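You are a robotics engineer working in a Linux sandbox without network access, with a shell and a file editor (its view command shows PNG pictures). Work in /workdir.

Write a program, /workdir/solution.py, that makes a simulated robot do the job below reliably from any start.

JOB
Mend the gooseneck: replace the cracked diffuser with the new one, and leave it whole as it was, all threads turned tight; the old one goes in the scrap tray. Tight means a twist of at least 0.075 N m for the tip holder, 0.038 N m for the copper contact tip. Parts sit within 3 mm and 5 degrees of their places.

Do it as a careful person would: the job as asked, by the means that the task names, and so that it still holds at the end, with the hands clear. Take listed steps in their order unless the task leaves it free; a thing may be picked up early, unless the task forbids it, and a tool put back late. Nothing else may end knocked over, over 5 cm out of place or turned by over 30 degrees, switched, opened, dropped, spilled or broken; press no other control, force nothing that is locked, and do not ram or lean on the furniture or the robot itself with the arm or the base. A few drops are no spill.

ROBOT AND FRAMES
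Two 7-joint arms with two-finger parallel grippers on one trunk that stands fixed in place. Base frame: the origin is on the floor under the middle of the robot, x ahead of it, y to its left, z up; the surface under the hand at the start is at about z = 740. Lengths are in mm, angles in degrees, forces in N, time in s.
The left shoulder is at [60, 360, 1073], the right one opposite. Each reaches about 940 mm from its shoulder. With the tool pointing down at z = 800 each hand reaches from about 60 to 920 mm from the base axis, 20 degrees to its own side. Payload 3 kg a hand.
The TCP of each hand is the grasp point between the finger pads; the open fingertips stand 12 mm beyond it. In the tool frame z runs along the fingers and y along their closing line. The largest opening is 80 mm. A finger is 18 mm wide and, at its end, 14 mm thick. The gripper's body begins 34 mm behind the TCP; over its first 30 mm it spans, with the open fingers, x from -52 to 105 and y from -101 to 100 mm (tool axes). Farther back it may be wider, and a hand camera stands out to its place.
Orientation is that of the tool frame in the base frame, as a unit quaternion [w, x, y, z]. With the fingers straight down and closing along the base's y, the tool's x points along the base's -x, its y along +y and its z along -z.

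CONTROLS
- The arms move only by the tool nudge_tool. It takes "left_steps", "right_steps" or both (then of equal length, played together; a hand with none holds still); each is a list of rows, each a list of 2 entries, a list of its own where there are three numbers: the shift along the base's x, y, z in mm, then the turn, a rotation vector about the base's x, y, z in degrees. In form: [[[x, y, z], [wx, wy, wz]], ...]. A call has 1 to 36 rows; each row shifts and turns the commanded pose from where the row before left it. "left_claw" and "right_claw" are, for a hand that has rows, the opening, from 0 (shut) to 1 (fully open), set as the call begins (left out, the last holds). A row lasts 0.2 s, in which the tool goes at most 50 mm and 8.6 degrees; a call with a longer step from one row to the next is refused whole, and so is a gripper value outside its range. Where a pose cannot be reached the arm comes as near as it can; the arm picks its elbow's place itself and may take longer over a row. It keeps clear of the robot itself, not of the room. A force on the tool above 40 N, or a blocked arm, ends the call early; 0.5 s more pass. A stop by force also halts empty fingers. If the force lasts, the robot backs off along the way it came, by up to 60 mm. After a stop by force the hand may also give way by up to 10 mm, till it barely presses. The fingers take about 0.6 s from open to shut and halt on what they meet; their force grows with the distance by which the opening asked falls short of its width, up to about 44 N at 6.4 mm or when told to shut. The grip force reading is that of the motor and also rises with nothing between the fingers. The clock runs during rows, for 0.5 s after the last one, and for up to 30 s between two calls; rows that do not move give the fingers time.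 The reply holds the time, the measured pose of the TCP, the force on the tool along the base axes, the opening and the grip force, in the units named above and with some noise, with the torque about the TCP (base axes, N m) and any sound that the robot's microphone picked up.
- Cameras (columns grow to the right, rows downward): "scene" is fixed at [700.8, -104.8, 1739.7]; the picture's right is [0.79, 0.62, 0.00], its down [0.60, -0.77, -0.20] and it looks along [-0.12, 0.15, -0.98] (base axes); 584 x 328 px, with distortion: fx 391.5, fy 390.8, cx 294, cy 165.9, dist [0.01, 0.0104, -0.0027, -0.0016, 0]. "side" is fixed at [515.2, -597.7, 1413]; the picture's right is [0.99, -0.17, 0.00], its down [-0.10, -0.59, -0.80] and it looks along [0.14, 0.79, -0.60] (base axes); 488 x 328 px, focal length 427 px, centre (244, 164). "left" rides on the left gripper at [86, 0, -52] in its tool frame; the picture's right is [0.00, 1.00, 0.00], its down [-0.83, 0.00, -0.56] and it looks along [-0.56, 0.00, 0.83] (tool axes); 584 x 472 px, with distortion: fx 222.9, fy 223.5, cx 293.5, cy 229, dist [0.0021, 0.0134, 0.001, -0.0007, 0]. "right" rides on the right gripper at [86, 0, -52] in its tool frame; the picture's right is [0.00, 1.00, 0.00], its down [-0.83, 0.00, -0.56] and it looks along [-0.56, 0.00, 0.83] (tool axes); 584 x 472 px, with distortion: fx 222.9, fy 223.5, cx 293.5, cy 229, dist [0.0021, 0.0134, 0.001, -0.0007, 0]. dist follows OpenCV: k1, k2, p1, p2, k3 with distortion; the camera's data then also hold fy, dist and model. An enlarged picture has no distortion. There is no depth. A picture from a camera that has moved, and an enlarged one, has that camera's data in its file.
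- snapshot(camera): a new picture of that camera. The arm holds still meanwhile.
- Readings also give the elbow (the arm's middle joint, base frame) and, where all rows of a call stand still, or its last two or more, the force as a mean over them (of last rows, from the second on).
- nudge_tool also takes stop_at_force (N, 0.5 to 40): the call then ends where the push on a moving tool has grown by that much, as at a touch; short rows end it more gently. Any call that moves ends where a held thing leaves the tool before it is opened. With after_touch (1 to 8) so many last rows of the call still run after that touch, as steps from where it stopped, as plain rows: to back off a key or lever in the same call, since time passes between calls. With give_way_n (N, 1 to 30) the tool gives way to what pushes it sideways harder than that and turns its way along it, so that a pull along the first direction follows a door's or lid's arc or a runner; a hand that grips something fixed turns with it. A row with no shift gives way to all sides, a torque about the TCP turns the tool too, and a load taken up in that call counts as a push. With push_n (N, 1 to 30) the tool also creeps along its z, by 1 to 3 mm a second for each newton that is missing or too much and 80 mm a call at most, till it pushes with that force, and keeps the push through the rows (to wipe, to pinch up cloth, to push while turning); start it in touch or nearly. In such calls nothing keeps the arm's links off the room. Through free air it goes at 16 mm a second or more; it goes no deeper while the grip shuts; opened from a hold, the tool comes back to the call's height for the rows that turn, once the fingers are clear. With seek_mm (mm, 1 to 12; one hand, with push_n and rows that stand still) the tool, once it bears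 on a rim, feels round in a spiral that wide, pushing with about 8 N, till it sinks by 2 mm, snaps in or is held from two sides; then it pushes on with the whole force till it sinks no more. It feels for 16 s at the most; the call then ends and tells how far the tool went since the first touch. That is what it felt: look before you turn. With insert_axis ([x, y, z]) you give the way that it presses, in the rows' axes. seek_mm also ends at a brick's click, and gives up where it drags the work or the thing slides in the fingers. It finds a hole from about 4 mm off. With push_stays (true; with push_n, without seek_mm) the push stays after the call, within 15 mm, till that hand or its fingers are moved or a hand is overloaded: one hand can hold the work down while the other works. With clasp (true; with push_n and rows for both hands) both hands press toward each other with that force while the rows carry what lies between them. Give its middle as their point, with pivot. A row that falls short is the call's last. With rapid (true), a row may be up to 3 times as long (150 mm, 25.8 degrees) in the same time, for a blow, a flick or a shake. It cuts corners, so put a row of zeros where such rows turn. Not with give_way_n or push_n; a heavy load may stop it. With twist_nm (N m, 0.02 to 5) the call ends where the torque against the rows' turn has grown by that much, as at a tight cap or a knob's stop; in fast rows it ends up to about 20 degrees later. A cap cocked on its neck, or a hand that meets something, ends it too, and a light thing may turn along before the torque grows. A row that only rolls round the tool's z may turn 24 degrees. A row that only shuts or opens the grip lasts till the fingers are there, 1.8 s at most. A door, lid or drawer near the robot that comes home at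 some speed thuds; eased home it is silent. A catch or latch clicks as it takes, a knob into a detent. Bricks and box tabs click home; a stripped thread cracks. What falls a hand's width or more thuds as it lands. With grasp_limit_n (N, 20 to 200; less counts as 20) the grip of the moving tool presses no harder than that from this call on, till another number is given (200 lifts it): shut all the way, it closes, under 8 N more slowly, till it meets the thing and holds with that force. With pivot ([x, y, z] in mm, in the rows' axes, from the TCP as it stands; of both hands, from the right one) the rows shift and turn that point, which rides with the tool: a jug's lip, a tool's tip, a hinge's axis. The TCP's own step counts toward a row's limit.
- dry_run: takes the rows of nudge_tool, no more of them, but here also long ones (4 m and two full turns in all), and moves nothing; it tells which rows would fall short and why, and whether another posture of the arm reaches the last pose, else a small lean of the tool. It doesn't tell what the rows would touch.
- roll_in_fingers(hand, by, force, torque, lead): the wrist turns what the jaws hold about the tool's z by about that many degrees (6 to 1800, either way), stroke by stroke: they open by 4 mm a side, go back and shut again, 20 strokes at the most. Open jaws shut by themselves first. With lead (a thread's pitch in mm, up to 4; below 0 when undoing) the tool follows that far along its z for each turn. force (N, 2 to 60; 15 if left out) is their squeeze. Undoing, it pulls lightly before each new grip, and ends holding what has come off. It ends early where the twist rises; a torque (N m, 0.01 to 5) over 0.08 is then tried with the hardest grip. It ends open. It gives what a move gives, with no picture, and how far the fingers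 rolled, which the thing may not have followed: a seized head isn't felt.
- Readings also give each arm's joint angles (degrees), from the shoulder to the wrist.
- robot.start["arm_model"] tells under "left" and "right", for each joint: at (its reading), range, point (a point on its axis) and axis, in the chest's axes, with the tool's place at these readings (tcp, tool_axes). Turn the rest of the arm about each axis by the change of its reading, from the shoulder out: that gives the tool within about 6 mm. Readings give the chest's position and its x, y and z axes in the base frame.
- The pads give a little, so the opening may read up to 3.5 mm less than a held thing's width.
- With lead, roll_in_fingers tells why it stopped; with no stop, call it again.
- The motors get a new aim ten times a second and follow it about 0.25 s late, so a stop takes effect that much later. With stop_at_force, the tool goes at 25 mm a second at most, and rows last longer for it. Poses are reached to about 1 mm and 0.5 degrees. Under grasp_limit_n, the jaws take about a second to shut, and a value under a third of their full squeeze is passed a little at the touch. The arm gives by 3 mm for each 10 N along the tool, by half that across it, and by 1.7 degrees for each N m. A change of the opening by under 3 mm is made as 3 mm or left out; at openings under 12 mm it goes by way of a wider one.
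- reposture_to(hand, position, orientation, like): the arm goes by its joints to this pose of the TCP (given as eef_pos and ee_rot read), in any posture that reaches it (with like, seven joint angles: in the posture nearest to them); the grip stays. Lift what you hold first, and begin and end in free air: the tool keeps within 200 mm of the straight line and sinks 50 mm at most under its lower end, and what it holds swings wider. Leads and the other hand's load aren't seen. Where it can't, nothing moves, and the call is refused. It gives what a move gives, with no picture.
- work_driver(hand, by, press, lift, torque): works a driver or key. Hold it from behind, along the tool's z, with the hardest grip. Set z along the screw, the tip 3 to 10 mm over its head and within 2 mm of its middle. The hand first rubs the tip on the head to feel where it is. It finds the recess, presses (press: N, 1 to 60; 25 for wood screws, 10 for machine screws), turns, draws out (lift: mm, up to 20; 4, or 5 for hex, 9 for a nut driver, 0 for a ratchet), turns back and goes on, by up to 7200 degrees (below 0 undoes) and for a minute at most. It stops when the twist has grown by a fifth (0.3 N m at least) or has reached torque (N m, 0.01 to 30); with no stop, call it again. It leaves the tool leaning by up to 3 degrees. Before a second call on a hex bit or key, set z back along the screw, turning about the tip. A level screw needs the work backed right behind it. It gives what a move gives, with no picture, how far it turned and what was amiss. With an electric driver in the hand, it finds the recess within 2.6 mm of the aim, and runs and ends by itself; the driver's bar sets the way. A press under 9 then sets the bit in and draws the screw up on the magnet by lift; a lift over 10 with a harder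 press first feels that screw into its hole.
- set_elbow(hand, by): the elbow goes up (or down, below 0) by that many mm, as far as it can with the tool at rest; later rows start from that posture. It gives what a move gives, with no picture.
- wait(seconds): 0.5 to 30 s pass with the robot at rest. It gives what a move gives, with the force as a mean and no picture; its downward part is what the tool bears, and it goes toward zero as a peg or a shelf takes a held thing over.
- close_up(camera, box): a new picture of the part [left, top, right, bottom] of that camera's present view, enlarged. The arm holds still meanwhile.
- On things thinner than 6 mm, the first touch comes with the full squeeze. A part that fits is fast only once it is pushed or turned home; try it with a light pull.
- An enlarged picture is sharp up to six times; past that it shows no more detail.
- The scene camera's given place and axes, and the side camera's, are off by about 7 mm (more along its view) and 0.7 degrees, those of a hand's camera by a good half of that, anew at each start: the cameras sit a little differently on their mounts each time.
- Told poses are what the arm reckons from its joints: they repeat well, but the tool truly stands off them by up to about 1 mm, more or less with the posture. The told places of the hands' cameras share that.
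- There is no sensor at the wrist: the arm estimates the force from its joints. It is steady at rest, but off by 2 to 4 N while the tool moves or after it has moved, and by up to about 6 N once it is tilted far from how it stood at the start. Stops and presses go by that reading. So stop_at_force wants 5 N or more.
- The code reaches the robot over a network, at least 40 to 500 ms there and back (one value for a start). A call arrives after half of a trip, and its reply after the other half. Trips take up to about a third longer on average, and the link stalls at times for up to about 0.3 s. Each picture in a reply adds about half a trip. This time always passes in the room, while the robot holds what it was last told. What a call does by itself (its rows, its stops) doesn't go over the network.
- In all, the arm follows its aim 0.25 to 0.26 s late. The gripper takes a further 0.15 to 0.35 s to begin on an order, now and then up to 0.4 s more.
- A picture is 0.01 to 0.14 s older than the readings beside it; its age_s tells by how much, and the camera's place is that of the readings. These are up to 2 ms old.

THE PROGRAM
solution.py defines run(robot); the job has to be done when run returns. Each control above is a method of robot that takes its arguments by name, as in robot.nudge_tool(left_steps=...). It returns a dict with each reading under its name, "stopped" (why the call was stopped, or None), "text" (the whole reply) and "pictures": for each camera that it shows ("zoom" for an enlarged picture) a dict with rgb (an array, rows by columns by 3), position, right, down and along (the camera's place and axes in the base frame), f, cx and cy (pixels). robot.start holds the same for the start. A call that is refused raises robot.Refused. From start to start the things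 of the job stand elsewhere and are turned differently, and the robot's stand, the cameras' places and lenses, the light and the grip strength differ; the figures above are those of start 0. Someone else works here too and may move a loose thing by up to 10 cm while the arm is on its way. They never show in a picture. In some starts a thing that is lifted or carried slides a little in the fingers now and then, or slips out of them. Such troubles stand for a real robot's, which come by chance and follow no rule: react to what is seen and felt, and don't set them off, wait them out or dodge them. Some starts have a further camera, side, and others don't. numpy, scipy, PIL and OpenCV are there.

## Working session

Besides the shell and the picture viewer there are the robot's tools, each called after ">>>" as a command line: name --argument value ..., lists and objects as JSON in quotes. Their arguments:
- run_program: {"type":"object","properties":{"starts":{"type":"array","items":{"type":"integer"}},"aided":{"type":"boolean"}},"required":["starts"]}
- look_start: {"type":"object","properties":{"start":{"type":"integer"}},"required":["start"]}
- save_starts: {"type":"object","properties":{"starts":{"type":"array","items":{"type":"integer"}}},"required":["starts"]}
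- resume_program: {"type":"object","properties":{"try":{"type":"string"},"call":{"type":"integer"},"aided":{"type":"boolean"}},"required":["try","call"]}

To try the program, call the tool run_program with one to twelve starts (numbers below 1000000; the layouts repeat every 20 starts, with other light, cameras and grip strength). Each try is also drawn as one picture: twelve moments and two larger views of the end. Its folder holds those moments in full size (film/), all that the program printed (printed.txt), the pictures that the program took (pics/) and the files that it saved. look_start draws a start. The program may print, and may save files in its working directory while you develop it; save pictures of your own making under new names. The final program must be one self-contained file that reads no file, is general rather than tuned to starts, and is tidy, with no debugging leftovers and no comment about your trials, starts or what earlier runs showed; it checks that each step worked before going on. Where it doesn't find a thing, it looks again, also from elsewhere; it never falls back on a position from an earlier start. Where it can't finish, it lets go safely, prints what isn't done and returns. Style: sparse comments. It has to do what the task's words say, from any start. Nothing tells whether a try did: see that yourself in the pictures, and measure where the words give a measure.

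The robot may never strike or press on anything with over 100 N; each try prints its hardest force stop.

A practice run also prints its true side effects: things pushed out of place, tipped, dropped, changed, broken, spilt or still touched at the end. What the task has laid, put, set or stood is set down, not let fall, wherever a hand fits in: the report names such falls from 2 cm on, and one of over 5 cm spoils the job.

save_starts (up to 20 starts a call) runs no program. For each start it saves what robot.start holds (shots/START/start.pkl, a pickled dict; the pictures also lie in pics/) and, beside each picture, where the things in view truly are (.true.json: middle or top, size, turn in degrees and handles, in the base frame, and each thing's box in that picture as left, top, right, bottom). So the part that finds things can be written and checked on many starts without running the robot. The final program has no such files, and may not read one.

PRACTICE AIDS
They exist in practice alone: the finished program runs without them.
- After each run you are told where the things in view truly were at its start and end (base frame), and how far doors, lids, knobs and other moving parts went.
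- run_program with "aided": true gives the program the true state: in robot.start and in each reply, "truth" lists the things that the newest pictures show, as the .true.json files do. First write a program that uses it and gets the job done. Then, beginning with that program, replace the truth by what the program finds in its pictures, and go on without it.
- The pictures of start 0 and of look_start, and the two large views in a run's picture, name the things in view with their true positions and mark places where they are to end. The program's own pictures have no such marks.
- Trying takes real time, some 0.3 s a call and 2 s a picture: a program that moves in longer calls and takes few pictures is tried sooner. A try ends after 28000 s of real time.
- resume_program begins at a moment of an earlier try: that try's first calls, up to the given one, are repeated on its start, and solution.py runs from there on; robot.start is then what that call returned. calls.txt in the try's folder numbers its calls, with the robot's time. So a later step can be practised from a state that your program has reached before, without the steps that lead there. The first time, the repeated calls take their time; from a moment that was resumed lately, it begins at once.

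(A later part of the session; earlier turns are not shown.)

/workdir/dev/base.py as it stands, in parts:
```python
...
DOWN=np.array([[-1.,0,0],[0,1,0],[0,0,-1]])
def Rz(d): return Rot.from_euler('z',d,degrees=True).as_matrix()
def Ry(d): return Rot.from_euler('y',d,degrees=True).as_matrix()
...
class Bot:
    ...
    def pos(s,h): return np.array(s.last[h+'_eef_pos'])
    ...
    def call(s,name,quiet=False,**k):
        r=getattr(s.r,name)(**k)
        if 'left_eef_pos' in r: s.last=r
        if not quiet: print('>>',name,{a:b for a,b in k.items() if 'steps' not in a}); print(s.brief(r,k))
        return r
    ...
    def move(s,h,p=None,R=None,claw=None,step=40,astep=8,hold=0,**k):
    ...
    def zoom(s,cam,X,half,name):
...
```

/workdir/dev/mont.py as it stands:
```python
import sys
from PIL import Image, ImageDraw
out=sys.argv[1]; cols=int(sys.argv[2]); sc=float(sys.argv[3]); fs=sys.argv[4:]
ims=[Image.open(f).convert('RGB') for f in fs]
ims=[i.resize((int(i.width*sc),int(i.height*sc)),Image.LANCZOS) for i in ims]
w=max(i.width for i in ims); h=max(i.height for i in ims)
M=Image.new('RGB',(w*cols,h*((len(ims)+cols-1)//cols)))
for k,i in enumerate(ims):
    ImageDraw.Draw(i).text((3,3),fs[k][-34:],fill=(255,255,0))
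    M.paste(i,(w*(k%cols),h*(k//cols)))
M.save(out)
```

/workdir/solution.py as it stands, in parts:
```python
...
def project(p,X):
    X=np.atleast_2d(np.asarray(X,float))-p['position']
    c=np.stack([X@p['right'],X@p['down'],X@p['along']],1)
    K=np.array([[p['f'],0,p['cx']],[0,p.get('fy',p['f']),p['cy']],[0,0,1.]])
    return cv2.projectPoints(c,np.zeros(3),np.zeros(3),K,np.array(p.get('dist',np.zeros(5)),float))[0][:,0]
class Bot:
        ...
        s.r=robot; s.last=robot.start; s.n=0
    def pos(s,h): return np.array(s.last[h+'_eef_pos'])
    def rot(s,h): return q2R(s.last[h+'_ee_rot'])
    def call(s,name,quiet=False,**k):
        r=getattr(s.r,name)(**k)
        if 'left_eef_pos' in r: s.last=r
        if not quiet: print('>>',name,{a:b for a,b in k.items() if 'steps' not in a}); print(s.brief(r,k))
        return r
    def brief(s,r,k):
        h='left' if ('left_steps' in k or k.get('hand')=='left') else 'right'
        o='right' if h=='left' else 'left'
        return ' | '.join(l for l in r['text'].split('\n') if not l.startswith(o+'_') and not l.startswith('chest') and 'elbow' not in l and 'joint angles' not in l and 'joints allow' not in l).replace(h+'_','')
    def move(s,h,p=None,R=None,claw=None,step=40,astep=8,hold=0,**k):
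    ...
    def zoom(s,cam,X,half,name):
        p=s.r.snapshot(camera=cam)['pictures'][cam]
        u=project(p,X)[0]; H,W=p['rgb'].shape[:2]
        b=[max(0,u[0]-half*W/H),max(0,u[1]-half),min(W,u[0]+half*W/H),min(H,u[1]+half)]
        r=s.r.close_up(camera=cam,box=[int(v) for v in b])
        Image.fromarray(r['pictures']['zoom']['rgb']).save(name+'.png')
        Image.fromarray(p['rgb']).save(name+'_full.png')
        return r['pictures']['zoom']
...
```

View /tmp/m.png

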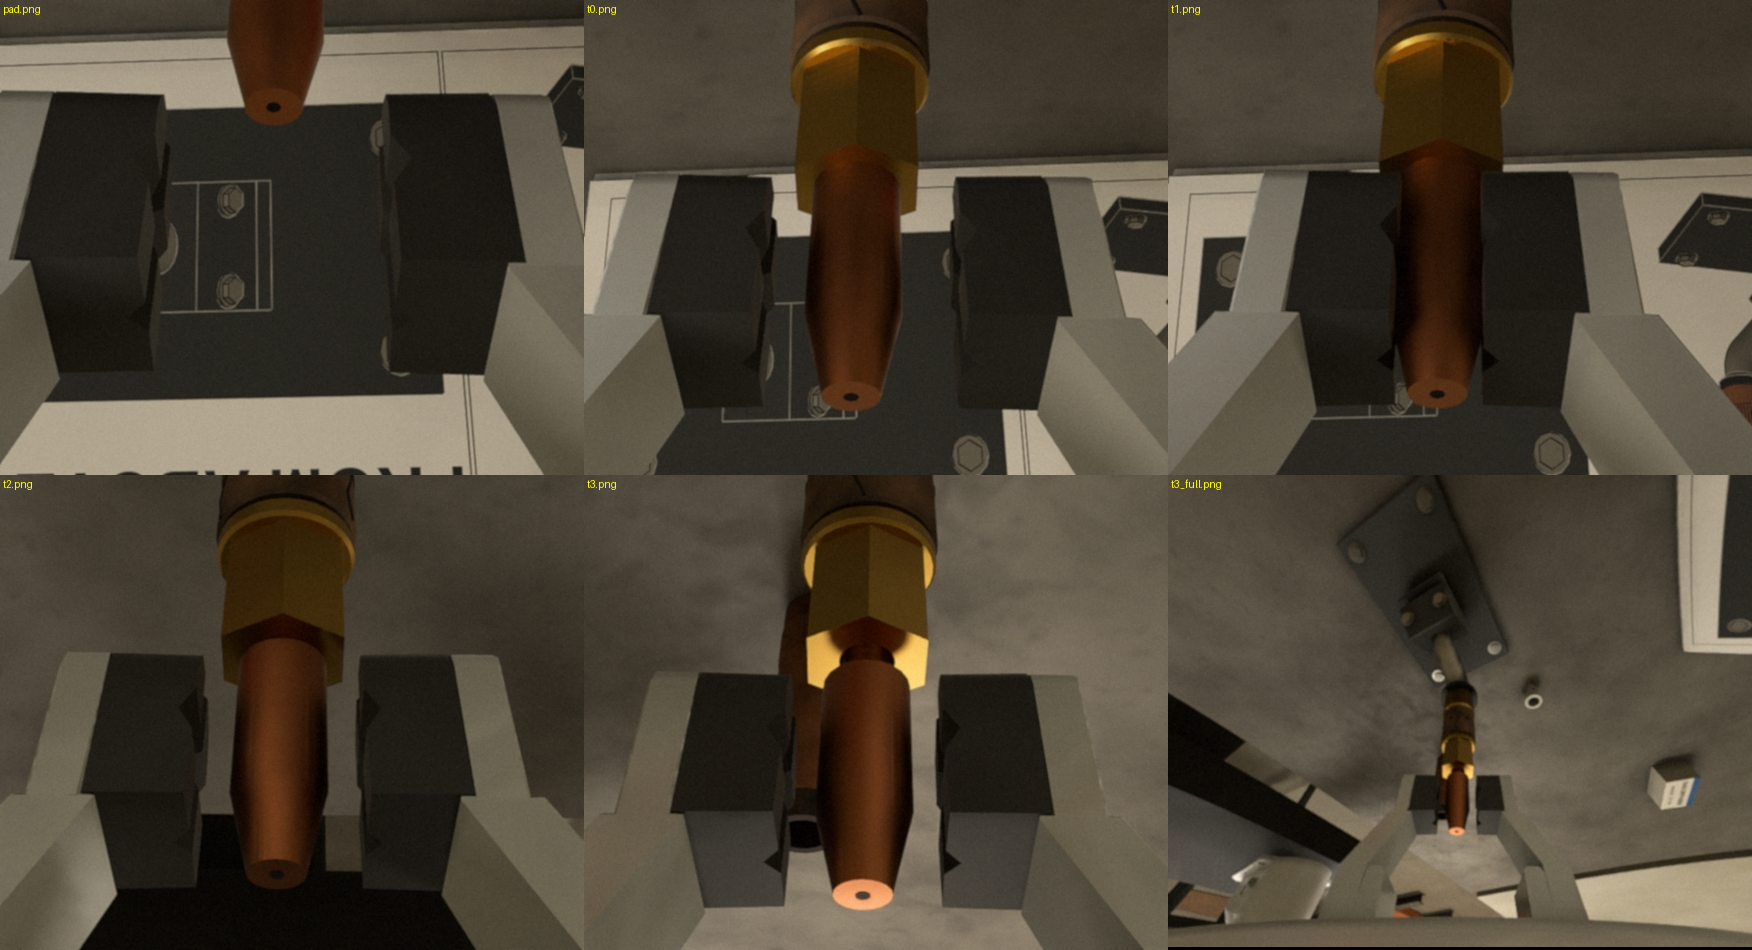

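```bash
cd /workdir; cat > dev/e4.py <<'EOF'
def run(robot):
    b=Bot(robot); h='right'
    b.last=robot.wait(seconds=0.5)
    b.move(h,[660,-60,911],DOWN,claw=0.35,hold=2)
    b.move(h,[660,-60,894.5],DOWN,step=10,hold=1)
    b.move(h,[660,-60,894.5],DOWN,step=10,hold=1)
    b.zoom(h,[660,-60,895],70,'t0')
    b.move(h,claw=0,hold=3)
    b.zoom(h,[660,-60,895],70,'t1')
    for i in range(4):
        r=b.call('roll_in_fingers',hand=h,by=-1800,lead=-1,force=30)
        b.zoom(h,[660,-60,895],70,f't{i+2}')
        if r['right_gripper_force']>5: break
EOF
cat dev/base.py dev/e4.py > solution.py
```

```text
(no output)
```

>>> resume_program --try "005_start0" --call 29

```text
start 0: the program ran to its end; ended at 167 s after 15 calls; force stops 0; side effects: tn holder is still touched; picture: runs/006_start0/film.png
truly, at the start (base frame, mm): new diffuser middle [707.0, -142.0, 752.0], turned 175.0 degrees; tip holder middle [660.0, -60.0, 888.0], turned -90.0 degrees; copper contact tip middle [660.0, -60.0, 906.0], turned -90.0 degrees; copper gas nozzle middle [660.0, -60.0, 879.0], turned -90.0 degrees; scrap tray inside top [680.0, 210.0, 744.0], turned -90.0 degrees; scrap tray middle [680.0, 210.0, 755.0], turned -90.0 degrees
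truly, at the end (base frame, mm): new diffuser middle [707.0, -142.0, 752.0], turned 175.0 degrees; tip holder middle [659.0, -59.0, 897.0], turned -30.0 degrees; copper contact tip middle [659.0, -60.0, 914.0], turned -30.0 degrees; copper gas nozzle middle [560.0, -199.0, 782.0], turned -90.0 degrees; cracked diffuser middle [660.0, -60.0, 867.0], turned -90.0 degrees; scrap tray inside top [680.0, 210.0, 744.0], turned -90.0 degrees; gooseneck leaflet middle [943.0, 48.0, 873.0], turned -86.0 degrees; scrap tray middle [680.0, 210.0, 755.0], turned -90.0 degrees; spare parts carton middle [840.0, -390.0, 755.0], turned -98.0 degrees
>> nudge_tool {'right_claw': 0.35}
clock: 46.8 | eef_pos: [659.5, -60.3, 911.2] | ee_rot: [0.0, 0.004, 1.0, -0.002] | force: [-1.9, -0.6, -1.6] | mean force: [-1.86, -0.57, -1.66] | moment: [0.0, -0.09, -0.08] | grip_width: 28.1 | gripper_force: 0.1
>> nudge_tool {}
clock: 48.2 | eef_pos: [659.6, -60.0, 894.3] | ee_rot: [-0.003, -0.001, 1.0, 0.002] | force: [-1.3, 0.0, -1.1] | moment: [-0.11, -0.04, 0.04] | grip_width: 28.1 | gripper_force: 0.0
>> nudge_tool {}
clock: 49.4 | eef_pos: [660.4, -59.3, 894.4] | ee_rot: [0.0, -0.001, 1.0, -0.002] | force: [-1.5, 0.3, -0.9] | moment: [-0.19, -0.11, 0.08] | grip_width: 28.1 | gripper_force: 0.1
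>> nudge_tool {'right_claw': 0}
clock: 52.7 | eef_pos: [660.5, -60.6, 894.4] | ee_rot: [0.003, -0.001, 1.0, -0.001] | force: [-1.5, -3.3, -0.4] | mean force: [-1.66, -2.45, -0.46] | moment: [-0.12, 0.09, 0.0] | grip_width: 13.5 | gripper_force: 44.5
>> roll_in_fingers {'hand': 'right', 'by': -1800, 'lead': -1, 'force': 30}
clock: 119.8 | eef_pos: [660.2, -60.3, 897.4] | ee_rot: [-0.004, 0.819, 0.574, 0.0] | force: [-0.1, -0.5, -1.2] | mean force: [0.03, -0.68, -1.15] | moment: [-0.09, 0.18, -0.16] | grip_width: 22.6 | gripper_force: 0.0 | fingers rolled: -970.0 | strokes: 6
>> roll_in_fingers {'hand': 'right', 'by': -1800, 'lead': -1, 'force': 30}
clock: 165.7 | eef_pos: [659.6, -60.2, 903.4] | ee_rot: [-0.002, 0.865, 0.502, -0.002] | force: [-0.8, -1.1, -1.3] | moment: [-0.01, 0.02, -0.15] | grip_width: 13.7 | gripper_force: 26.5 | fingers rolled: -530.0 | strokes: 4 | stopped: it has come off its thread and is still held
```

```bash
cd /workdir; tail -5 runs/006_start0/calls.txt; cat > dev/e5.py <<'EOF'
def run(robot):
    b=Bot(robot); h='right'
    b.last=robot.wait(seconds=0.5)
    b.move(h,b.pos(h)+[0,0,30],step=10,hold=1)
    b.zoom(h,[660,-60,905],70,'u0')
    b.move(h,[660,-60,950],Rz(-50)@DOWN)
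    b.move(h,[560,-110,950],DOWN)
    b.move(h,[560,-110,765],DOWN,hold=2)
    b.move(h,[560,-110,750],DOWN,step=1,stop_at_force=5)
    b.move(h,claw=0.45,hold=2)
    b.move(h,[560,-110,800],DOWN)
    b.zoom(h,[560,-110,760],50,'u1')
    b.move(h,[560,-110,940],DOWN)
    b.move(h,[660,-60,910],DOWN)
    b.zoom(h,[660,-60,875],50,'u2')
    b.move(h,[660,-60,871],DOWN,step=10,hold=1)
    b.move(h,[660,-60,871],DOWN,step=10,hold=1)
    b.move(h,claw=0,hold=3)
    b.zoom(h,[660,-60,870],70,'u3')
    for i in range(4):
        b.move(h,b.pos(h)+[0,0,4],step=2,hold=2)
    b.move(h,b.pos(h)+[0,0,35],step=10,hold=2)
    b.zoom(h,[660,-60,890],80,'u4')
    b.move(h,[560,-20,940],DOWN)
    b.move(h,[560,-20,765],DOWN,hold=2)
    b.move(h,[560,-20,750],DOWN,step=1,stop_at_force=5)
    b.move(h,claw=0.45,hold=2)
    b.move(h,[560,-20,800],DOWN)
    b.zoom(h,[560,-20,760],50,'u5')
    b.move(h,[560,-20,940],DOWN)
    b.move(h,[640,-60,930],Ry(-45)@DOWN,claw=1)
    b.zoom(h,[660,-60,865],60,'u6')
    b.move(h,[660,-60,910],DOWN)
    b.zoom(h,[660,-60,875],50,'u7')
EOF
cat dev/base.py dev/e5.py > solution.py
```

```text
40 120.1 s snapshot
41 120.5 s close_up
42 165.7 s roll_in_fingers
43 166.0 s snapshot
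44 166.4 s close_up
```

>>> resume_program --try "006_start0" --call 42

```text
start 0: the program crashed; ended at 228 s after 18 calls; force stops 0; side effects: none; picture: runs/007_start0/film.png
truly, at the start (base frame, mm): new diffuser middle [707.0, -142.0, 752.0], turned 175.0 degrees; tip holder middle [660.0, -60.0, 888.0], turned -90.0 degrees; copper contact tip middle [660.0, -60.0, 906.0], turned -90.0 degrees; copper gas nozzle middle [660.0, -60.0, 879.0], turned -90.0 degrees; scrap tray inside top [680.0, 210.0, 744.0], turned -90.0 degrees; scrap tray middle [680.0, 210.0, 755.0], turned -90.0 degrees
truly, at the end (base frame, mm): new diffuser middle [707.0, -142.0, 752.0], turned 175.0 degrees; tip holder middle [699.0, -305.0, 748.0], turned 145.0 degrees; copper contact tip middle [713.0, -315.0, 746.0], turned 145.0 degrees; copper gas nozzle middle [560.0, -199.0, 782.0], turned -90.0 degrees; cracked diffuser middle [660.0, -60.0, 867.0], turned -90.0 degrees; scrap tray inside top [680.0, 210.0, 744.0], turned -90.0 degrees; spare parts carton middle [840.0, -390.0, 755.0], turned -98.0 degrees; scrap tray middle [680.0, 210.0, 755.0], turned -90.0 degrees; gooseneck leaflet middle [943.0, 48.0, 873.0], turned -86.0 degrees
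.009] | force: [-0.4, 0.0, -0.9] | moment: [-0.07, 0.22, 0.02] | grip_width: 13.7 | gripper_force: 26.6
>> nudge_tool {'stop_at_force': 5}
clock: 197.9 | eef_pos: [664.4, -177.5, 870.3] | ee_rot: [0.0, 0.731, 0.682, -0.013] | force: [-1.1, -1.1, -1.8] | moment: [0.02, 0.24, -0.08] | grip_width: 13.7 | gripper_force: 27.5
>> nudge_tool {'stop_at_force': 5}
clock: 205.9 | eef_pos: [664.6, -215.7, 853.8] | ee_rot: [0.009, 0.743, 0.669, -0.014] | force: [-1.5, -1.5, 0.6] | moment: [-0.04, 0.06, -0.04] | grip_width: 13.7 | gripper_force: 27.0
>> nudge_tool {'stop_at_force': 5}
clock: 214.0 | eef_pos: [664.5, -251.6, 843.3] | ee_rot: [0.024, 0.756, 0.654, -0.005] | force: [-0.5, -1.1, -0.9] | moment: [0.0, 0.23, -0.13] | grip_width: 13.7 | gripper_force: 26.8
>> nudge_tool {'stop_at_force': 5}
clock: 222.0 | eef_pos: [665.8, -284.8, 836.5] | ee_rot: [0.039, 0.763, 0.645, 0.005] | force: [-1.3, 0.8, -1.5] | moment: [-0.11, 0.09, -0.09] | grip_width: 13.7 | gripper_force: 26.6
>> nudge_tool {'stop_at_force': 5}
clock: 223.9 | eef_pos: [665.1, -289.5, 835.0] | ee_rot: [0.045, 0.762, 0.646, 0.009] | force: [-2.0, 0.3, 0.1] | moment: [-0.04, 0.09, -0.08] | grip_width: 13.7 | gripper_force: 26.9
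>> nudge_tool {'right_claw': 0.45}
clock: 225.7 | eef_pos: [665.1, -289.5, 835.1] | ee_rot: [0.045, 0.765, 0.642, 0.009] | force: [-1.8, 0.0, 0.1] | mean force: [-1.82, 0.17, 0.23] | moment: [-0.06, 0.14, 0.01] | grip_width: 35.7 | gripper_force: 0.0
>> nudge_tool {}
clock: 226.7 | eef_pos: [665.1, -289.5, 835.1] | ee_rot: [0.045, 0.765, 0.642, 0.009] | force: [-1.8, 0.2, 0.5] | moment: [-0.07, 0.13, 0.0] | grip_width: 35.7 | gripper_force: 0.0 | right hand out of reach, approached as far as the arm can: row 1 (row 1: joint 7 at its end (1 is at the shoulder); short by 16.0 mm and 8.0 degrees)
Traceback (most recent call last):
  File "solution.py", line 59, in run
    b.zoom(h,[560,-110,760],50,'u1')
    ~~~~~~^^^^^^^^^^^^^^^^^^^^^^^^^^
  File "solution.py", line 44, in zoom
    r=s.r.close_up(camera=cam,box=[int(v) for v in b])
Refused: -2232 is not a number from 0 to 584
```

```bash
cd /workdir/runs/007_start0; cat printed.txt | cut -c1-260 | grep -v '^>>' | sed 's/| ee_rot[^|]*//'; python3 /workdir/dev/mont.py /tmp/m.png 4 0.8 u?.png; tail -3 calls.txt
```

```text
clock: 168.5 | eef_pos: [659.5, -60.0, 934.2] | force: [0.1, 0.7, 0.2] | moment: [-0.05, 0.15, -0.22] | grip_width: 13.7 | gripper_force: 26.6
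clock: 171.8 | eef_pos: [660.3, -60.8, 941.0] | force: [-0.4, -0.5, -0.7] | moment: [0.13, 0.08, -0.06] | grip_width: 13.7 | gripper_force: 27.1 | right hand out of reach, approached as far as the arm can: row 5 (row 5: 
clock: 172.8 | eef_pos: [659.9, -60.9, 941.1] | force: [0.3, -0.6, -0.7] | moment: [0.13, 0.14, -0.11] | grip_width: 13.7 | gripper_force: 26.8 | right hand out of reach, approached as far as the arm can: row 1 (row 1: joint 
clock: 173.8 | eef_pos: [659.9, -60.9, 941.1] | force: [0.5, -0.7, -0.7] | moment: [0.12, 0.15, -0.09] | grip_width: 13.7 | gripper_force: 27.0 | right hand out of reach, approached as far as the arm can: row 1 (row 1: joint 
clock: 181.8 | eef_pos: [662.7, -99.8, 914.7] | force: [-0.7, 0.3, -0.6] | moment: [-0.13, 0.09, -0.1] | grip_width: 13.7 | gripper_force: 26.8
clock: 189.8 | eef_pos: [663.4, -139.6, 890.3] | force: [-0.4, 0.0, -0.9] | moment: [-0.07, 0.22, 0.02] | grip_width: 13.7 | gripper_force: 26.6
clock: 197.9 | eef_pos: [664.4, -177.5, 870.3] | force: [-1.1, -1.1, -1.8] | moment: [0.02, 0.24, -0.08] | grip_width: 13.7 | gripper_force: 27.5
clock: 205.9 | eef_pos: [664.6, -215.7, 853.8] | force: [-1.5, -1.5, 0.6] | moment: [-0.04, 0.06, -0.04] | grip_width: 13.7 | gripper_force: 27.0
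clock: 214.0 | eef_pos: [664.5, -251.6, 843.3] | force: [-0.5, -1.1, -0.9] | moment: [0.0, 0.23, -0.13] | grip_width: 13.7 | gripper_force: 26.8
clock: 222.0 | eef_pos: [665.8, -284.8, 836.5] | force: [-1.3, 0.8, -1.5] | moment: [-0.11, 0.09, -0.09] | grip_width: 13.7 | gripper_force: 26.6
clock: 223.9 | eef_pos: [665.1, -289.5, 835.0] | force: [-2.0, 0.3, 0.1] | moment: [-0.04, 0.09, -0.08] | grip_width: 13.7 | gripper_force: 26.9
clock: 225.7 | eef_pos: [665.1, -289.5, 835.1] | force: [-1.8, 0.0, 0.1] | mean force: [-1.82, 0.17, 0.23] | moment: [-0.06, 0.14, 0.01] | grip_width: 35.7 | gripper_force: 0.0
clock: 226.7 | eef_pos: [665.1, -289.5, 835.1] | force: [-1.8, 0.2, 0.5] | moment: [-0.07, 0.13, 0.0] | grip_width: 35.7 | gripper_force: 0.0 | right hand out of reach, approached as far as the arm can: row 1 (row 1: join
Traceback (most recent call last):
  File "solution.py", line 59, in run
    b.zoom(h,[560,-110,760],50,'u1')
    ~~~~~~^^^^^^^^^^^^^^^^^^^^^^^^^^
  File "solution.py", line 44, in zoom
    r=s.r.close_up(camera=cam,box=[int(v) for v in b])
Refused: -2232 is not a number from 0 to 584
57 225.7 s nudge_tool
58 226.7 s nudge_tool
59 227.0 s snapshot
```

View /tmp/m.png

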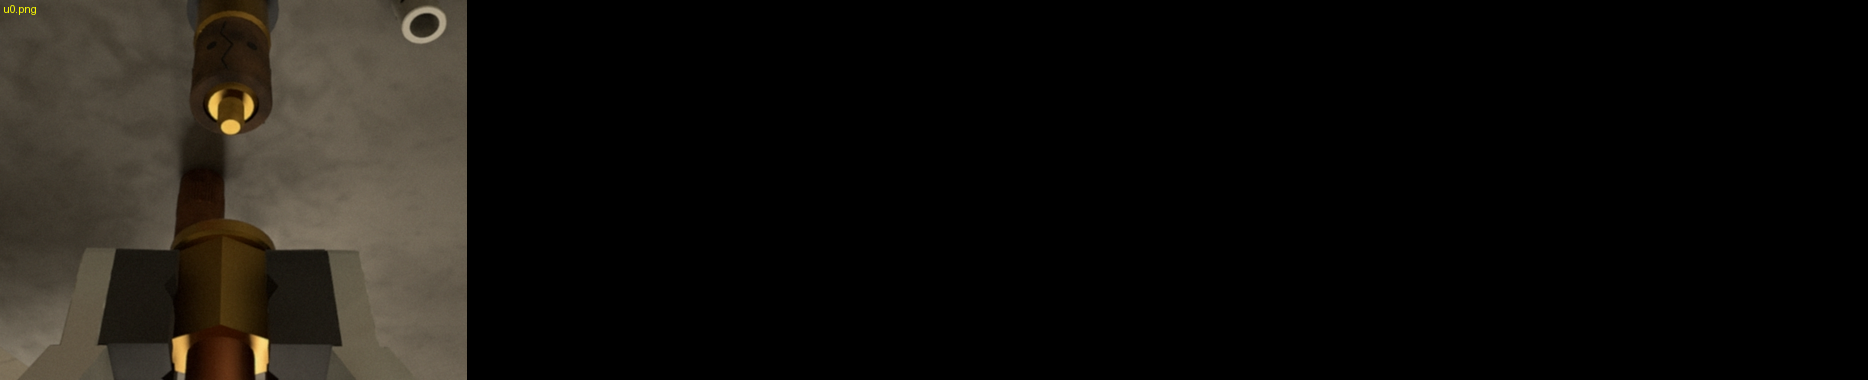

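```bash
cd /workdir; cat > dev/base.py <<'EOF'
import numpy as np, cv2, time, pickle
from PIL import Image
from scipy.spatial.transform import Rotation as Rot
DOWN=np.array([[-1.,0,0],[0,1,0],[0,0,-1]])
def Rz(d): return Rot.from_euler('z',d,degrees=True).as_matrix()
def q2R(q): return Rot.from_quat([q[1],q[2],q[3],q[0]]).as_matrix()
def att(yaw,lean=(0,0)): return Rot.from_rotvec([lean[0],lean[1],0],degrees=True).as_matrix()@Rz(yaw)@DOWN
def pitch(yaw,deg): return Rz(yaw)[:2,1]*-deg
def project(p,X):
    X=np.atleast_2d(np.asarray(X,float))-p['position']
    c=np.stack([X@p['right'],X@p['down'],X@p['along']],1)
    K=np.array([[p['f'],0,p['cx']],[0,p.get('fy',p['f']),p['cy']],[0,0,1.]])
    return cv2.projectPoints(c,np.zeros(3),np.zeros(3),K,np.array(p.get('dist',np.zeros(5)),float))[0][:,0]
class Bot:
    def __init__(s,robot):
        s.r=robot; s.last=robot.start; s.n=0; s.t0=time.time()
        if 'left_eef_pos' not in s.last: s.last=robot.wait(seconds=0.5)
    def pos(s,h): return np.array(s.last[h+'_eef_pos'])
    def rot(s,h): return q2R(s.last[h+'_ee_rot'])
    def yl(s,h):
        R=s.rot(h); z=-R[:,2]; ax=np.cross([0,0,1],z); n=np.linalg.norm(ax)
        lean=ax/n*np.degrees(np.arctan2(n,z[2])) if n>1e-9 else np.zeros(3)
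        M=Rot.from_rotvec(-lean,degrees=True).as_matrix()@R@DOWN
        yaw=np.degrees(np.arctan2(M[1,0],M[0,0]))
        j=s.last[h+'_joint angles']; sg=1 if h=='right' else -1
        est=sg*(j[0]+j[2]-j[6])
        return yaw+360*round((est-yaw)/360),lean[:2]
    def call(s,name,quiet=False,**k):
        r=getattr(s.r,name)(**k)
        if 'left_eef_pos' in r: s.last=r
        if not quiet: print(f'[{time.time()-s.t0:.0f}]',name[:5],{a:b for a,b in k.items() if 'steps' not in a},s.brief(r,k))
        return r
    def brief(s,r,k):
        h='left' if ('left_steps' in k or k.get('hand')=='left') else 'right'
        o='right' if h=='left' else 'left'
        y,l=s.yl(h)
        return f'yaw {y:.1f} lean {l[0]:.1f},{l[1]:.1f} '+' | '.join(l for l in r['text'].split('\n') if not l.startswith(o+'_') and not any(w in l for w in('chest','elbow','joint angles','joints allow','ee_rot','moment')) and not (h+'_mean force' in r and l.startswith(h+'_force'))).replace(h+'_','')
    def move(s,h,p=None,yaw=None,lean=None,claw=None,step=45,astep=8,hold=0,by=None,**k):
        p0=s.pos(h); y0,l0=s.yl(h)
        d=np.zeros(3) if p is None else np.array(p,float)-p0
        if by is not None: d=np.array(by,float)
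        y1=y0 if yaw is None else yaw
        l1=(l0 if yaw is None else np.zeros(2)) if lean is None else np.array(lean,float)
        n=int(max(1,np.ceil(np.linalg.norm(d)/step),np.ceil(np.hypot(y1-y0,np.linalg.norm(l1-l0))/astep)))
        Rs=[att(y0+(y1-y0)*t,l0+(l1-l0)*t) for t in np.linspace(0,1,n+1)]
        rows=[[list(map(float,d/n)),list(map(float,Rot.from_matrix(B@A.T).as_rotvec(degrees=True).round(4)))] for A,B in zip(Rs,Rs[1:])]+[[[0,0,0],[0,0,0]]]*hold
        while rows:
            kk=dict(k); kk[h+'_steps']=rows[:36]; rows=rows[36:]
            if claw is not None: kk[h+'_claw']=claw
            r=s.call('nudge_tool',**kk)
            if 'out of reach' in r['text']: raise RuntimeError('reach')
            if r['stopped']: break
        return r
    def zoom(s,cam,X,half,name):
        p=s.r.snapshot(camera=cam)['pictures'][cam]
        u=project(p,X)[0]; H,W=p['rgb'].shape[:2]
        b=[max(0,u[0]-half*W/H),max(0,u[1]-half),min(W,u[0]+half*W/H),min(H,u[1]+half)]
        r=s.r.close_up(camera=cam,box=[int(v) for v in b])
        Image.fromarray(r['pictures']['zoom']['rgb']).save(name+'.png')
        Image.fromarray(p['rgb']).save(name+'_full.png')
        pickle.dump((r['pictures']['zoom'],p,{k:v for k,v in s.last.items() if k!='pictures'}),open(name+'.pkl','wb'))
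        return r['pictures']['zoom']
EOF
cat > dev/e5.py <<'EOF'
def run(robot):
    b=Bot(robot); h='right'
    b.move(h,by=[0,0,30],step=10)
    b.move(h,[560,-110,950],0)
    b.move(h,[560,-110,765],0,hold=2)
    b.move(h,[560,-110,750],0,step=2,stop_at_force=5)
    b.move(h,claw=0.45,hold=2)
    b.move(h,[560,-110,800],0)
    b.zoom(h,[560,-110,760],50,'u1')
    b.move(h,[560,-110,940],0)
    b.move(h,[660,-60,910],0)
    b.zoom(h,[660,-60,875],50,'u2')
    b.move(h,[660,-60,871],0,step=10,hold=1)
    b.move(h,[660,-60,871],0,step=10,hold=1)
    b.move(h,claw=0,hold=3)
    b.zoom(h,[660,-60,870],70,'u3')
    for i in range(4):
        b.move(h,by=[0,0,4],step=2,hold=2)
    b.move(h,by=[0,0,35],step=10,hold=2)
    b.zoom(h,[660,-60,890],80,'u4')
    b.move(h,[560,-20,940],0)
    b.move(h,[560,-20,765],0,hold=2)
    b.move(h,[560,-20,750],0,step=2,stop_at_force=5)
    b.move(h,claw=0.45,hold=2)
    b.move(h,[560,-20,800],0)
    b.zoom(h,[560,-20,760],50,'u5')
    b.move(h,[560,-20,940],0)
    b.move(h,[640,-60,920],0,pitch(0,40),claw=1)
    b.zoom(h,[660,-60,865],60,'u6')
    b.move(h,[660,-60,910],0)
    b.zoom(h,[660,-60,875],50,'u7')
EOF
cat dev/base.py dev/e5.py > solution.py
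```

```text
(no output)
```

>>> resume_program --try "006_start0" --call 42

```text
start 0: the program ran to its end; ended at 219 s after 38 calls; force stops 1, the hardest at 46 N; side effects: none; picture: runs/008_start0/film.png
truly, at the start (base frame, mm): new diffuser middle [707.0, -142.0, 752.0], turned 175.0 degrees; tip holder middle [660.0, -60.0, 888.0], turned -90.0 degrees; copper contact tip middle [660.0, -60.0, 906.0], turned -90.0 degrees; copper gas nozzle middle [660.0, -60.0, 879.0], turned -90.0 degrees; scrap tray inside top [680.0, 210.0, 744.0], turned -90.0 degrees; scrap tray middle [680.0, 210.0, 755.0], turned -90.0 degrees
truly, at the end (base frame, mm): new diffuser middle [707.0, -142.0, 752.0], turned 175.0 degrees; tip holder middle [561.0, -110.0, 749.0], turned 90.0 degrees; copper contact tip middle [561.0, -110.0, 767.0], turned 90.0 degrees; copper gas nozzle middle [560.0, -199.0, 782.0], turned -91.0 degrees; cracked diffuser middle [559.0, -19.0, 752.0], turned -91.0 degrees; scrap tray inside top [680.0, 210.0, 744.0], turned -90.0 degrees; gooseneck leaflet middle [943.0, 48.0, 873.0], turned -86.0 degrees; scrap tray middle [680.0, 210.0, 755.0], turned -90.0 degrees; spare parts carton middle [840.0, -390.0, 755.0], turned -98.0 degrees
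3,0.1 clock: 195.1 | eef_pos: [660.5, -60.5, 879.0] | mean force: [-1.56, -0.12, -1.29] | grip_width: 18.1 | gripper_force: 43.8 | stops so far: 1, the hardest at 46 N
[39] nudge {} yaw 0.2 lean 0.3,0.1 clock: 196.7 | eef_pos: [660.2, -60.4, 882.7] | mean force: [-1.22, 0.06, -1.02] | grip_width: 18.1 | gripper_force: 44.4 | stops so far: 1, the hardest at 46 N
[41] nudge {} yaw 0.2 lean 0.3,0.1 clock: 198.3 | eef_pos: [660.1, -60.5, 886.6] | mean force: [-1.11, -0.18, -1.24] | grip_width: 18.1 | gripper_force: 43.4 | stops so far: 1, the hardest at 46 N
[43] nudge {} yaw 0.2 lean 0.3,0.1 clock: 200.3 | eef_pos: [660.0, -60.2, 921.7] | mean force: [-0.57, -0.68, -2.03] | grip_width: 18.1 | gripper_force: 43.9 | stops so far: 1, the hardest at 46 N
[47] nudge {} yaw 0.1 lean 0.0,0.0 clock: 203.1 | eef_pos: [560.5, -20.0, 940.2] | force: [-1.3, 0.0, 0.4] | grip_width: 18.1 | gripper_force: 44.0 | stops so far: 1, the hardest at 46 N
[49] nudge {} yaw 0.1 lean -0.1,-0.0 clock: 205.1 | eef_pos: [559.9, -19.9, 765.3] | mean force: [-0.64, 0.07, -0.69] | grip_width: 18.1 | gripper_force: 43.9 | stops so far: 1, the hardest at 46 N
[51] nudge {'stop_at_force': 5} yaw 0.1 lean 0.0,-0.1 clock: 207.4 | eef_pos: [560.3, -19.2, 755.7] | force: [-1.9, 0.9, 0.1] | grip_width: 18.1 | gripper_force: 44.3 | stops so far: 1, the hardest at 46 N | stopped in row 8 (right hand): the force on the tool changed by as much as was asked; the commanded pose now lies on the row's line, as far along as the tool got
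[52] nudge {'right_claw': 0.45} yaw -0.3 lean -0.0,-0.1 clock: 209.2 | eef_pos: [559.7, -19.8, 755.6] | mean force: [-1.19, 0.46, -0.07] | grip_width: 36.1 | gripper_force: 0.2 | stops so far: 1, the hardest at 46 N
[53] nudge {} yaw 0.2 lean 0.0,-0.1 clock: 210.2 | eef_pos: [560.2, -20.6, 800.1] | force: [-0.9, 0.7, -0.1] | grip_width: 36.1 | gripper_force: 0.1 | stops so far: 1, the hardest at 46 N
[55] nudge {} yaw 0.1 lean 0.0,-0.1 clock: 213.0 | eef_pos: [559.4, -19.6, 940.7] | force: [-0.2, -0.3, -0.6] | grip_width: 36.1 | gripper_force: 0.0 | stops so far: 1, the hardest at 46 N
[56] nudge {'right_claw': 1} yaw -0.5 lean -0.2,-39.5 clock: 214.8 | eef_pos: [639.8, -59.6, 919.2] | force: [-3.4, 0.6, 1.7] | grip_width: 79.5 | gripper_force: 0.0 | stops so far: 1, the hardest at 46 N
[59] nudge {} yaw 0.3 lean 0.1,-0.3 clock: 217.9 | eef_pos: [659.9, -60.3, 910.4] | force: [-0.1, -0.1, -0.4] | grip_width: 79.5 | gripper_force: 0.0 | stops so far: 1, the hardest at 46 N
```

```bash
cd /workdir/runs/008_start0; cat printed.txt | cut -c1-300; python3 /workdir/dev/mont.py /tmp/m.png 4 0.8 u?.png; tail -3 calls.txt
```

```text
[3] nudge {} yaw 240.3 lean 0.1,0.3 clock: 167.1 | eef_pos: [659.8, -60.7, 934.5] | force: [-1.6, 0.2, -1.0] | grip_width: 13.7 | gripper_force: 26.8
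[16] nudge {} yaw 0.2 lean 0.2,0.1 clock: 174.1 | eef_pos: [560.5, -110.0, 949.7] | force: [-0.5, 1.1, -1.4] | grip_width: 13.7 | gripper_force: 26.9
[18] nudge {} yaw -0.0 lean -0.5,-0.1 clock: 176.0 | eef_pos: [560.6, -108.6, 789.3] | force: [-0.1, 1.0, 0.9] | grip_width: 13.7 | gripper_force: 27.1 | stops so far: 1, the hardest at 46 N | stopped in row 6 (right hand): the force on the tool passed its limit at 46 N (the readings are from after 
[21] nudge {'stop_at_force': 5} yaw -0.2 lean -0.7,-0.1 clock: 177.5 | eef_pos: [561.3, -109.8, 788.7] | force: [-0.4, 0.0, 1.2] | grip_width: 13.7 | gripper_force: 27.2 | stops so far: 1, the hardest at 46 N | stopped in row 4 (right hand): the force on the tool changed by as much as was asked; the
[22] nudge {'right_claw': 0.45} yaw -0.2 lean -0.3,-0.2 clock: 179.3 | eef_pos: [561.1, -110.1, 789.2] | mean force: [-0.4, -0.11, 1.99] | grip_width: 35.7 | gripper_force: 0.1 | stops so far: 1, the hardest at 46 N
[23] nudge {} yaw 0.2 lean 0.1,0.2 clock: 180.3 | eef_pos: [560.2, -110.8, 799.0] | force: [-1.3, -0.7, -0.1] | grip_width: 35.7 | gripper_force: 0.1 | stops so far: 1, the hardest at 46 N
[27] nudge {} yaw -0.2 lean 0.2,0.1 clock: 183.2 | eef_pos: [559.3, -109.7, 939.6] | force: [-0.4, 0.5, -1.4] | grip_width: 35.7 | gripper_force: 0.1 | stops so far: 1, the hardest at 46 N
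[28] nudge {} yaw 0.2 lean -0.2,-0.0 clock: 184.6 | eef_pos: [660.7, -59.8, 909.8] | force: [-0.2, -0.1, 0.0] | grip_width: 35.7 | gripper_force: 0.0 | stops so far: 1, the hardest at 46 N
[31] nudge {} yaw -0.3 lean -0.1,-0.2 clock: 187.5 | eef_pos: [659.3, -59.7, 871.6] | force: [-1.2, -0.4, 0.7] | grip_width: 35.7 | gripper_force: 0.1 | stops so far: 1, the hardest at 46 N
[31] nudge {} yaw 0.2 lean 0.3,0.1 clock: 188.8 | eef_pos: [659.8, -60.5, 870.6] | force: [-0.3, 0.7, -0.1] | grip_width: 35.7 | gripper_force: 0.2 | stops so far: 1, the hardest at 46 N
[33] nudge {'right_claw': 0} yaw 0.2 lean 0.3,0.1 clock: 190.7 | eef_pos: [659.8, -60.6, 870.6] | mean force: [-0.3, 0.67, -0.13] | grip_width: 18.1 | gripper_force: 43.8 | stops so far: 1, the hardest at 46 N
[36] nudge {} yaw 0.2 lean 0.3,0.1 clock: 193.5 | eef_pos: [660.0, -60.5, 874.3] | mean force: [-1.4, 0.7, -1.51] | grip_width: 18.1 | gripper_force: 43.9 | stops so far: 1, the hardest at 46 N
[38] nudge {} yaw 0.2 lean 0.3,0.1 clock: 195.1 | eef_pos: [660.5, -60.5, 879.0] | mean force: [-1.56, -0.12, -1.29] | grip_width: 18.1 | gripper_force: 43.8 | stops so far: 1, the hardest at 46 N
[39] nudge {} yaw 0.2 lean 0.3,0.1 clock: 196.7 | eef_pos: [660.2, -60.4, 882.7] | mean force: [-1.22, 0.06, -1.02] | grip_width: 18.1 | gripper_force: 44.4 | stops so far: 1, the hardest at 46 N
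[41] nudge {} yaw 0.2 lean 0.3,0.1 clock: 198.3 | eef_pos: [660.1, -60.5, 886.6] | mean force: [-1.11, -0.18, -1.24] | grip_width: 18.1 | gripper_force: 43.4 | stops so far: 1, the hardest at 46 N
[43] nudge {} yaw 0.2 lean 0.3,0.1 clock: 200.3 | eef_pos: [660.0, -60.2, 921.7] | mean force: [-0.57, -0.68, -2.03] | grip_width: 18.1 | gripper_force: 43.9 | stops so far: 1, the hardest at 46 N
[47] nudge {} yaw 0.1 lean 0.0,0.0 clock: 203.1 | eef_pos: [560.5, -20.0, 940.2] | force: [-1.3, 0.0, 0.4] | grip_width: 18.1 | gripper_force: 44.0 | stops so far: 1, the hardest at 46 N
[49] nudge {} yaw 0.1 lean -0.1,-0.0 clock: 205.1 | eef_pos: [559.9, -19.9, 765.3] | mean force: [-0.64, 0.07, -0.69] | grip_width: 18.1 | gripper_force: 43.9 | stops so far: 1, the hardest at 46 N
[51] nudge {'stop_at_force': 5} yaw 0.1 lean 0.0,-0.1 clock: 207.4 | eef_pos: [560.3, -19.2, 755.7] | force: [-1.9, 0.9, 0.1] | grip_width: 18.1 | gripper_force: 44.3 | stops so far: 1, the hardest at 46 N | stopped in row 8 (right hand): the force on the tool changed by as much as was asked; the co
[52] nudge {'right_claw': 0.45} yaw -0.3 lean -0.0,-0.1 clock: 209.2 | eef_pos: [559.7, -19.8, 755.6] | mean force: [-1.19, 0.46, -0.07] | grip_width: 36.1 | gripper_force: 0.2 | stops so far: 1, the hardest at 46 N
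[53] nudge {} yaw 0.2 lean 0.0,-0.1 clock: 210.2 | eef_pos: [560.2, -20.6, 800.1] | force: [-0.9, 0.7, -0.1] | grip_width: 36.1 | gripper_force: 0.1 | stops so far: 1, the hardest at 46 N
[55] nudge {} yaw 0.1 lean 0.0,-0.1 clock: 213.0 | eef_pos: [559.4, -19.6, 940.7] | force: [-0.2, -0.3, -0.6] | grip_width: 36.1 | gripper_force: 0.0 | stops so far: 1, the hardest at 46 N
[56] nudge {'right_claw': 1} yaw -0.5 lean -0.2,-39.5 clock: 214.8 | eef_pos: [639.8, -59.6, 919.2] | force: [-3.4, 0.6, 1.7] | grip_width: 79.5 | gripper_force: 0.0 | stops so far: 1, the hardest at 46 N
[59] nudge {} yaw 0.3 lean 0.1,-0.3 clock: 217.9 | eef_pos: [659.9, -60.3, 910.4] | force: [-0.1, -0.1, -0.4] | grip_width: 79.5 | gripper_force: 0.0 | stops so far: 1, the hardest at 46 N
78 217.9 s nudge_tool
79 218.2 s snapshot
80 218.6 s close_up
```

View /tmp/m.png

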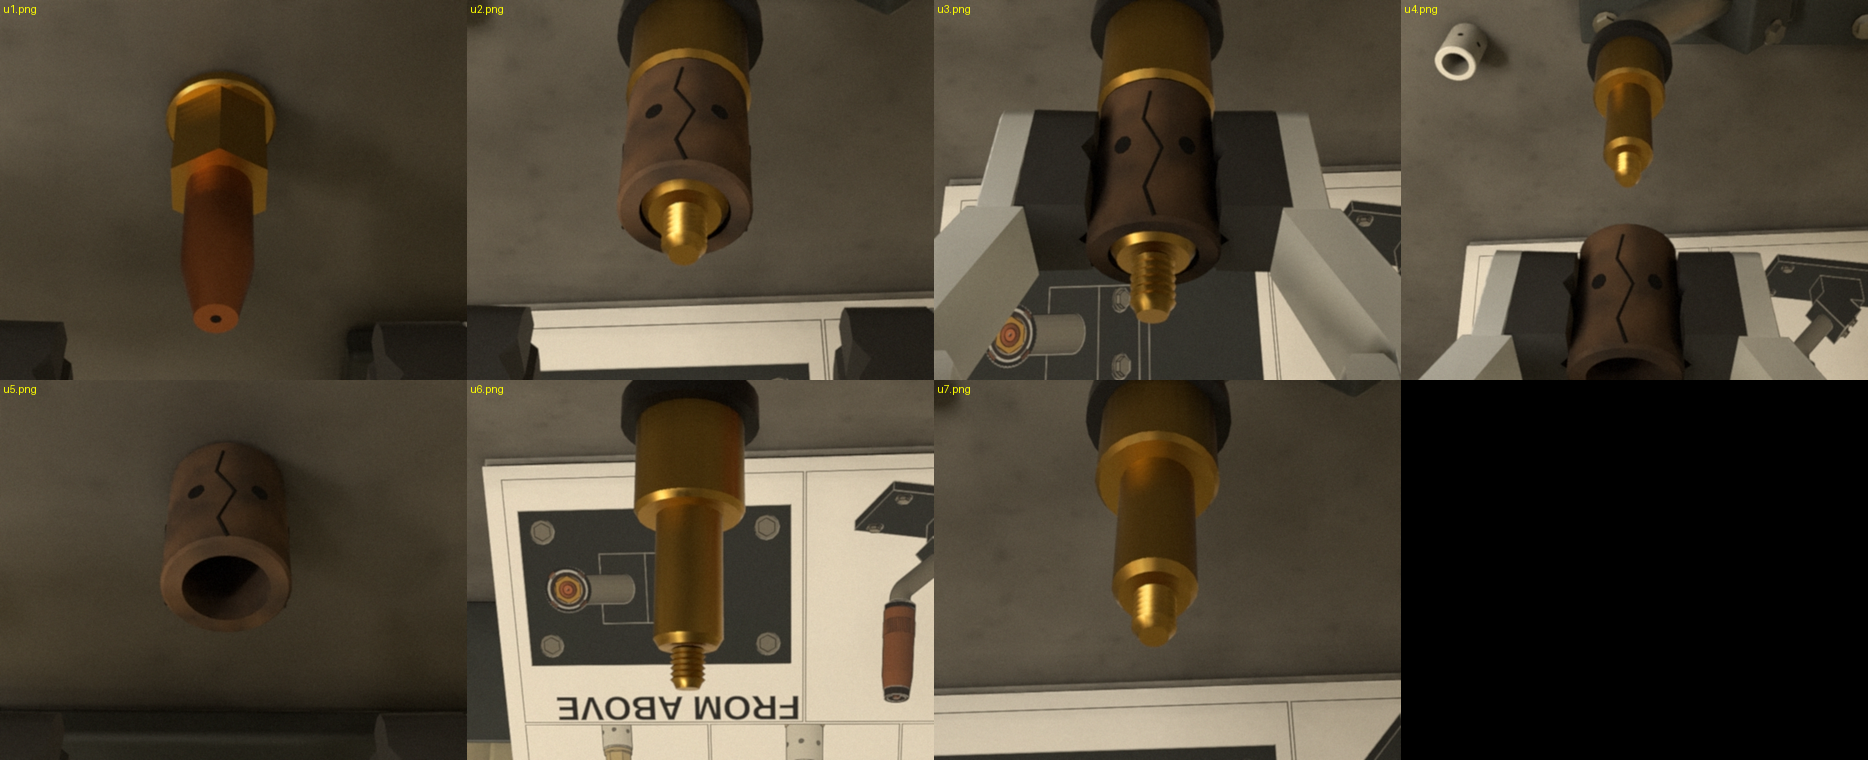

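```bash
cd /workdir; python3 - <<'EOF'
s=open('dev/base.py').read()
s=s.replace("if not quiet: print(f'[{time.time()-s.t0:.0f}]',name[:5],{a:b for a,b in k.items() if 'steps' not in a},s.brief(r,k))",
"if not quiet: print(name[:5],{a:b for a,b in k.items() if 'steps' not in a},s.brief(r,k).replace('the commanded pose now lies on the row\\'s line, as far along as the tool got','').replace('the force on the tool changed by as much as was asked','TOUCH').replace('gripper_force','gf').replace('grip_width','w').replace('eef_pos','p'),file=open('log.txt','a'))")
s=s.replace("'ee_rot','moment')","'ee_rot','moment','stops so far')")
open('dev/base.py','w').write(s)
EOF
cat > dev/e6.py <<'EOF'
def run(robot):
    b=Bot(robot); h='right'
    b.move(h,[707,-142,940],125,claw=0.45)
    b.move(h,[707,-142,800],125,step=20)
    b.zoom(h,[707,-142,752],50,'v0')
    b.move(h,[707,-142,756],125,step=10,hold=1)
    b.move(h,claw=0,hold=2)
    b.zoom(h,[707,-142,752],70,'v1')
    b.move(h,[707,-142,940],125)
    b.move(h,[660,-60,910],0)
    b.zoom(h,[660,-60,895],70,'v2')
    b.move(h,[660,-60,865],0,step=3,stop_at_force=6)
    b.move(h,claw=0.45,hold=2)
    b.move(h,[660,-60,940],0)
    b.move(h,[560.5,-110,940],90)
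    b.move(h,[560.5,-110,800],90,step=20)
    b.move(h,[560.5,-110,755.5],90,step=10,hold=1)
    b.move(h,claw=0,hold=2)
    b.zoom(h,[560,-110,755],70,'v3')
    b.move(h,[560.5,-110,940],90)
    b.move(h,[660,-60,912],200)
    b.zoom(h,[660,-60,895],70,'v4')
    b.move(h,[660,-60,890],200,step=2,stop_at_force=6)
    b.zoom(h,[660,-60,895],70,'v5')
    for i in range(3):
        r=b.call('roll_in_fingers',hand=h,by=1800,lead=1,force=20,torque=0.1)
        b.zoom(h,[660,-60,895],70,f'v{i+6}')
        if r['stopped']: break
EOF
cat dev/base.py dev/e6.py > solution.py
```

```text
(no output)
```

>>> resume_program --try "008_start0" --call 78

```text
start 0: the program ran to its end; ended at 288 s after 31 calls; force stops 1, the hardest at 46 N; side effects: none; picture: runs/009_start0/film.png
truly, at the start (base frame, mm): new diffuser middle [707.0, -142.0, 752.0], turned 175.0 degrees; tip holder middle [660.0, -60.0, 888.0], turned -90.0 degrees; copper contact tip middle [660.0, -60.0, 906.0], turned -90.0 degrees; copper gas nozzle middle [660.0, -60.0, 879.0], turned -90.0 degrees; scrap tray inside top [680.0, 210.0, 744.0], turned -90.0 degrees; scrap tray middle [680.0, 210.0, 755.0], turned -90.0 degrees
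truly, at the end (base frame, mm): new diffuser middle [660.0, -60.0, 867.0], turned 50.0 degrees; tip holder middle [584.0, -62.0, 748.0], turned 129.0 degrees; copper contact tip middle [599.0, -52.0, 746.0], turned 129.0 degrees; copper gas nozzle middle [561.0, -199.0, 782.0], turned -91.0 degrees; cracked diffuser middle [559.0, -19.0, 752.0], turned -91.0 degrees; scrap tray inside top [680.0, 210.0, 744.0], turned -90.0 degrees; gooseneck leaflet middle [943.0, 48.0, 873.0], turned -86.0 degrees; scrap tray middle [680.0, 210.0, 755.0], turned -90.0 degrees
```

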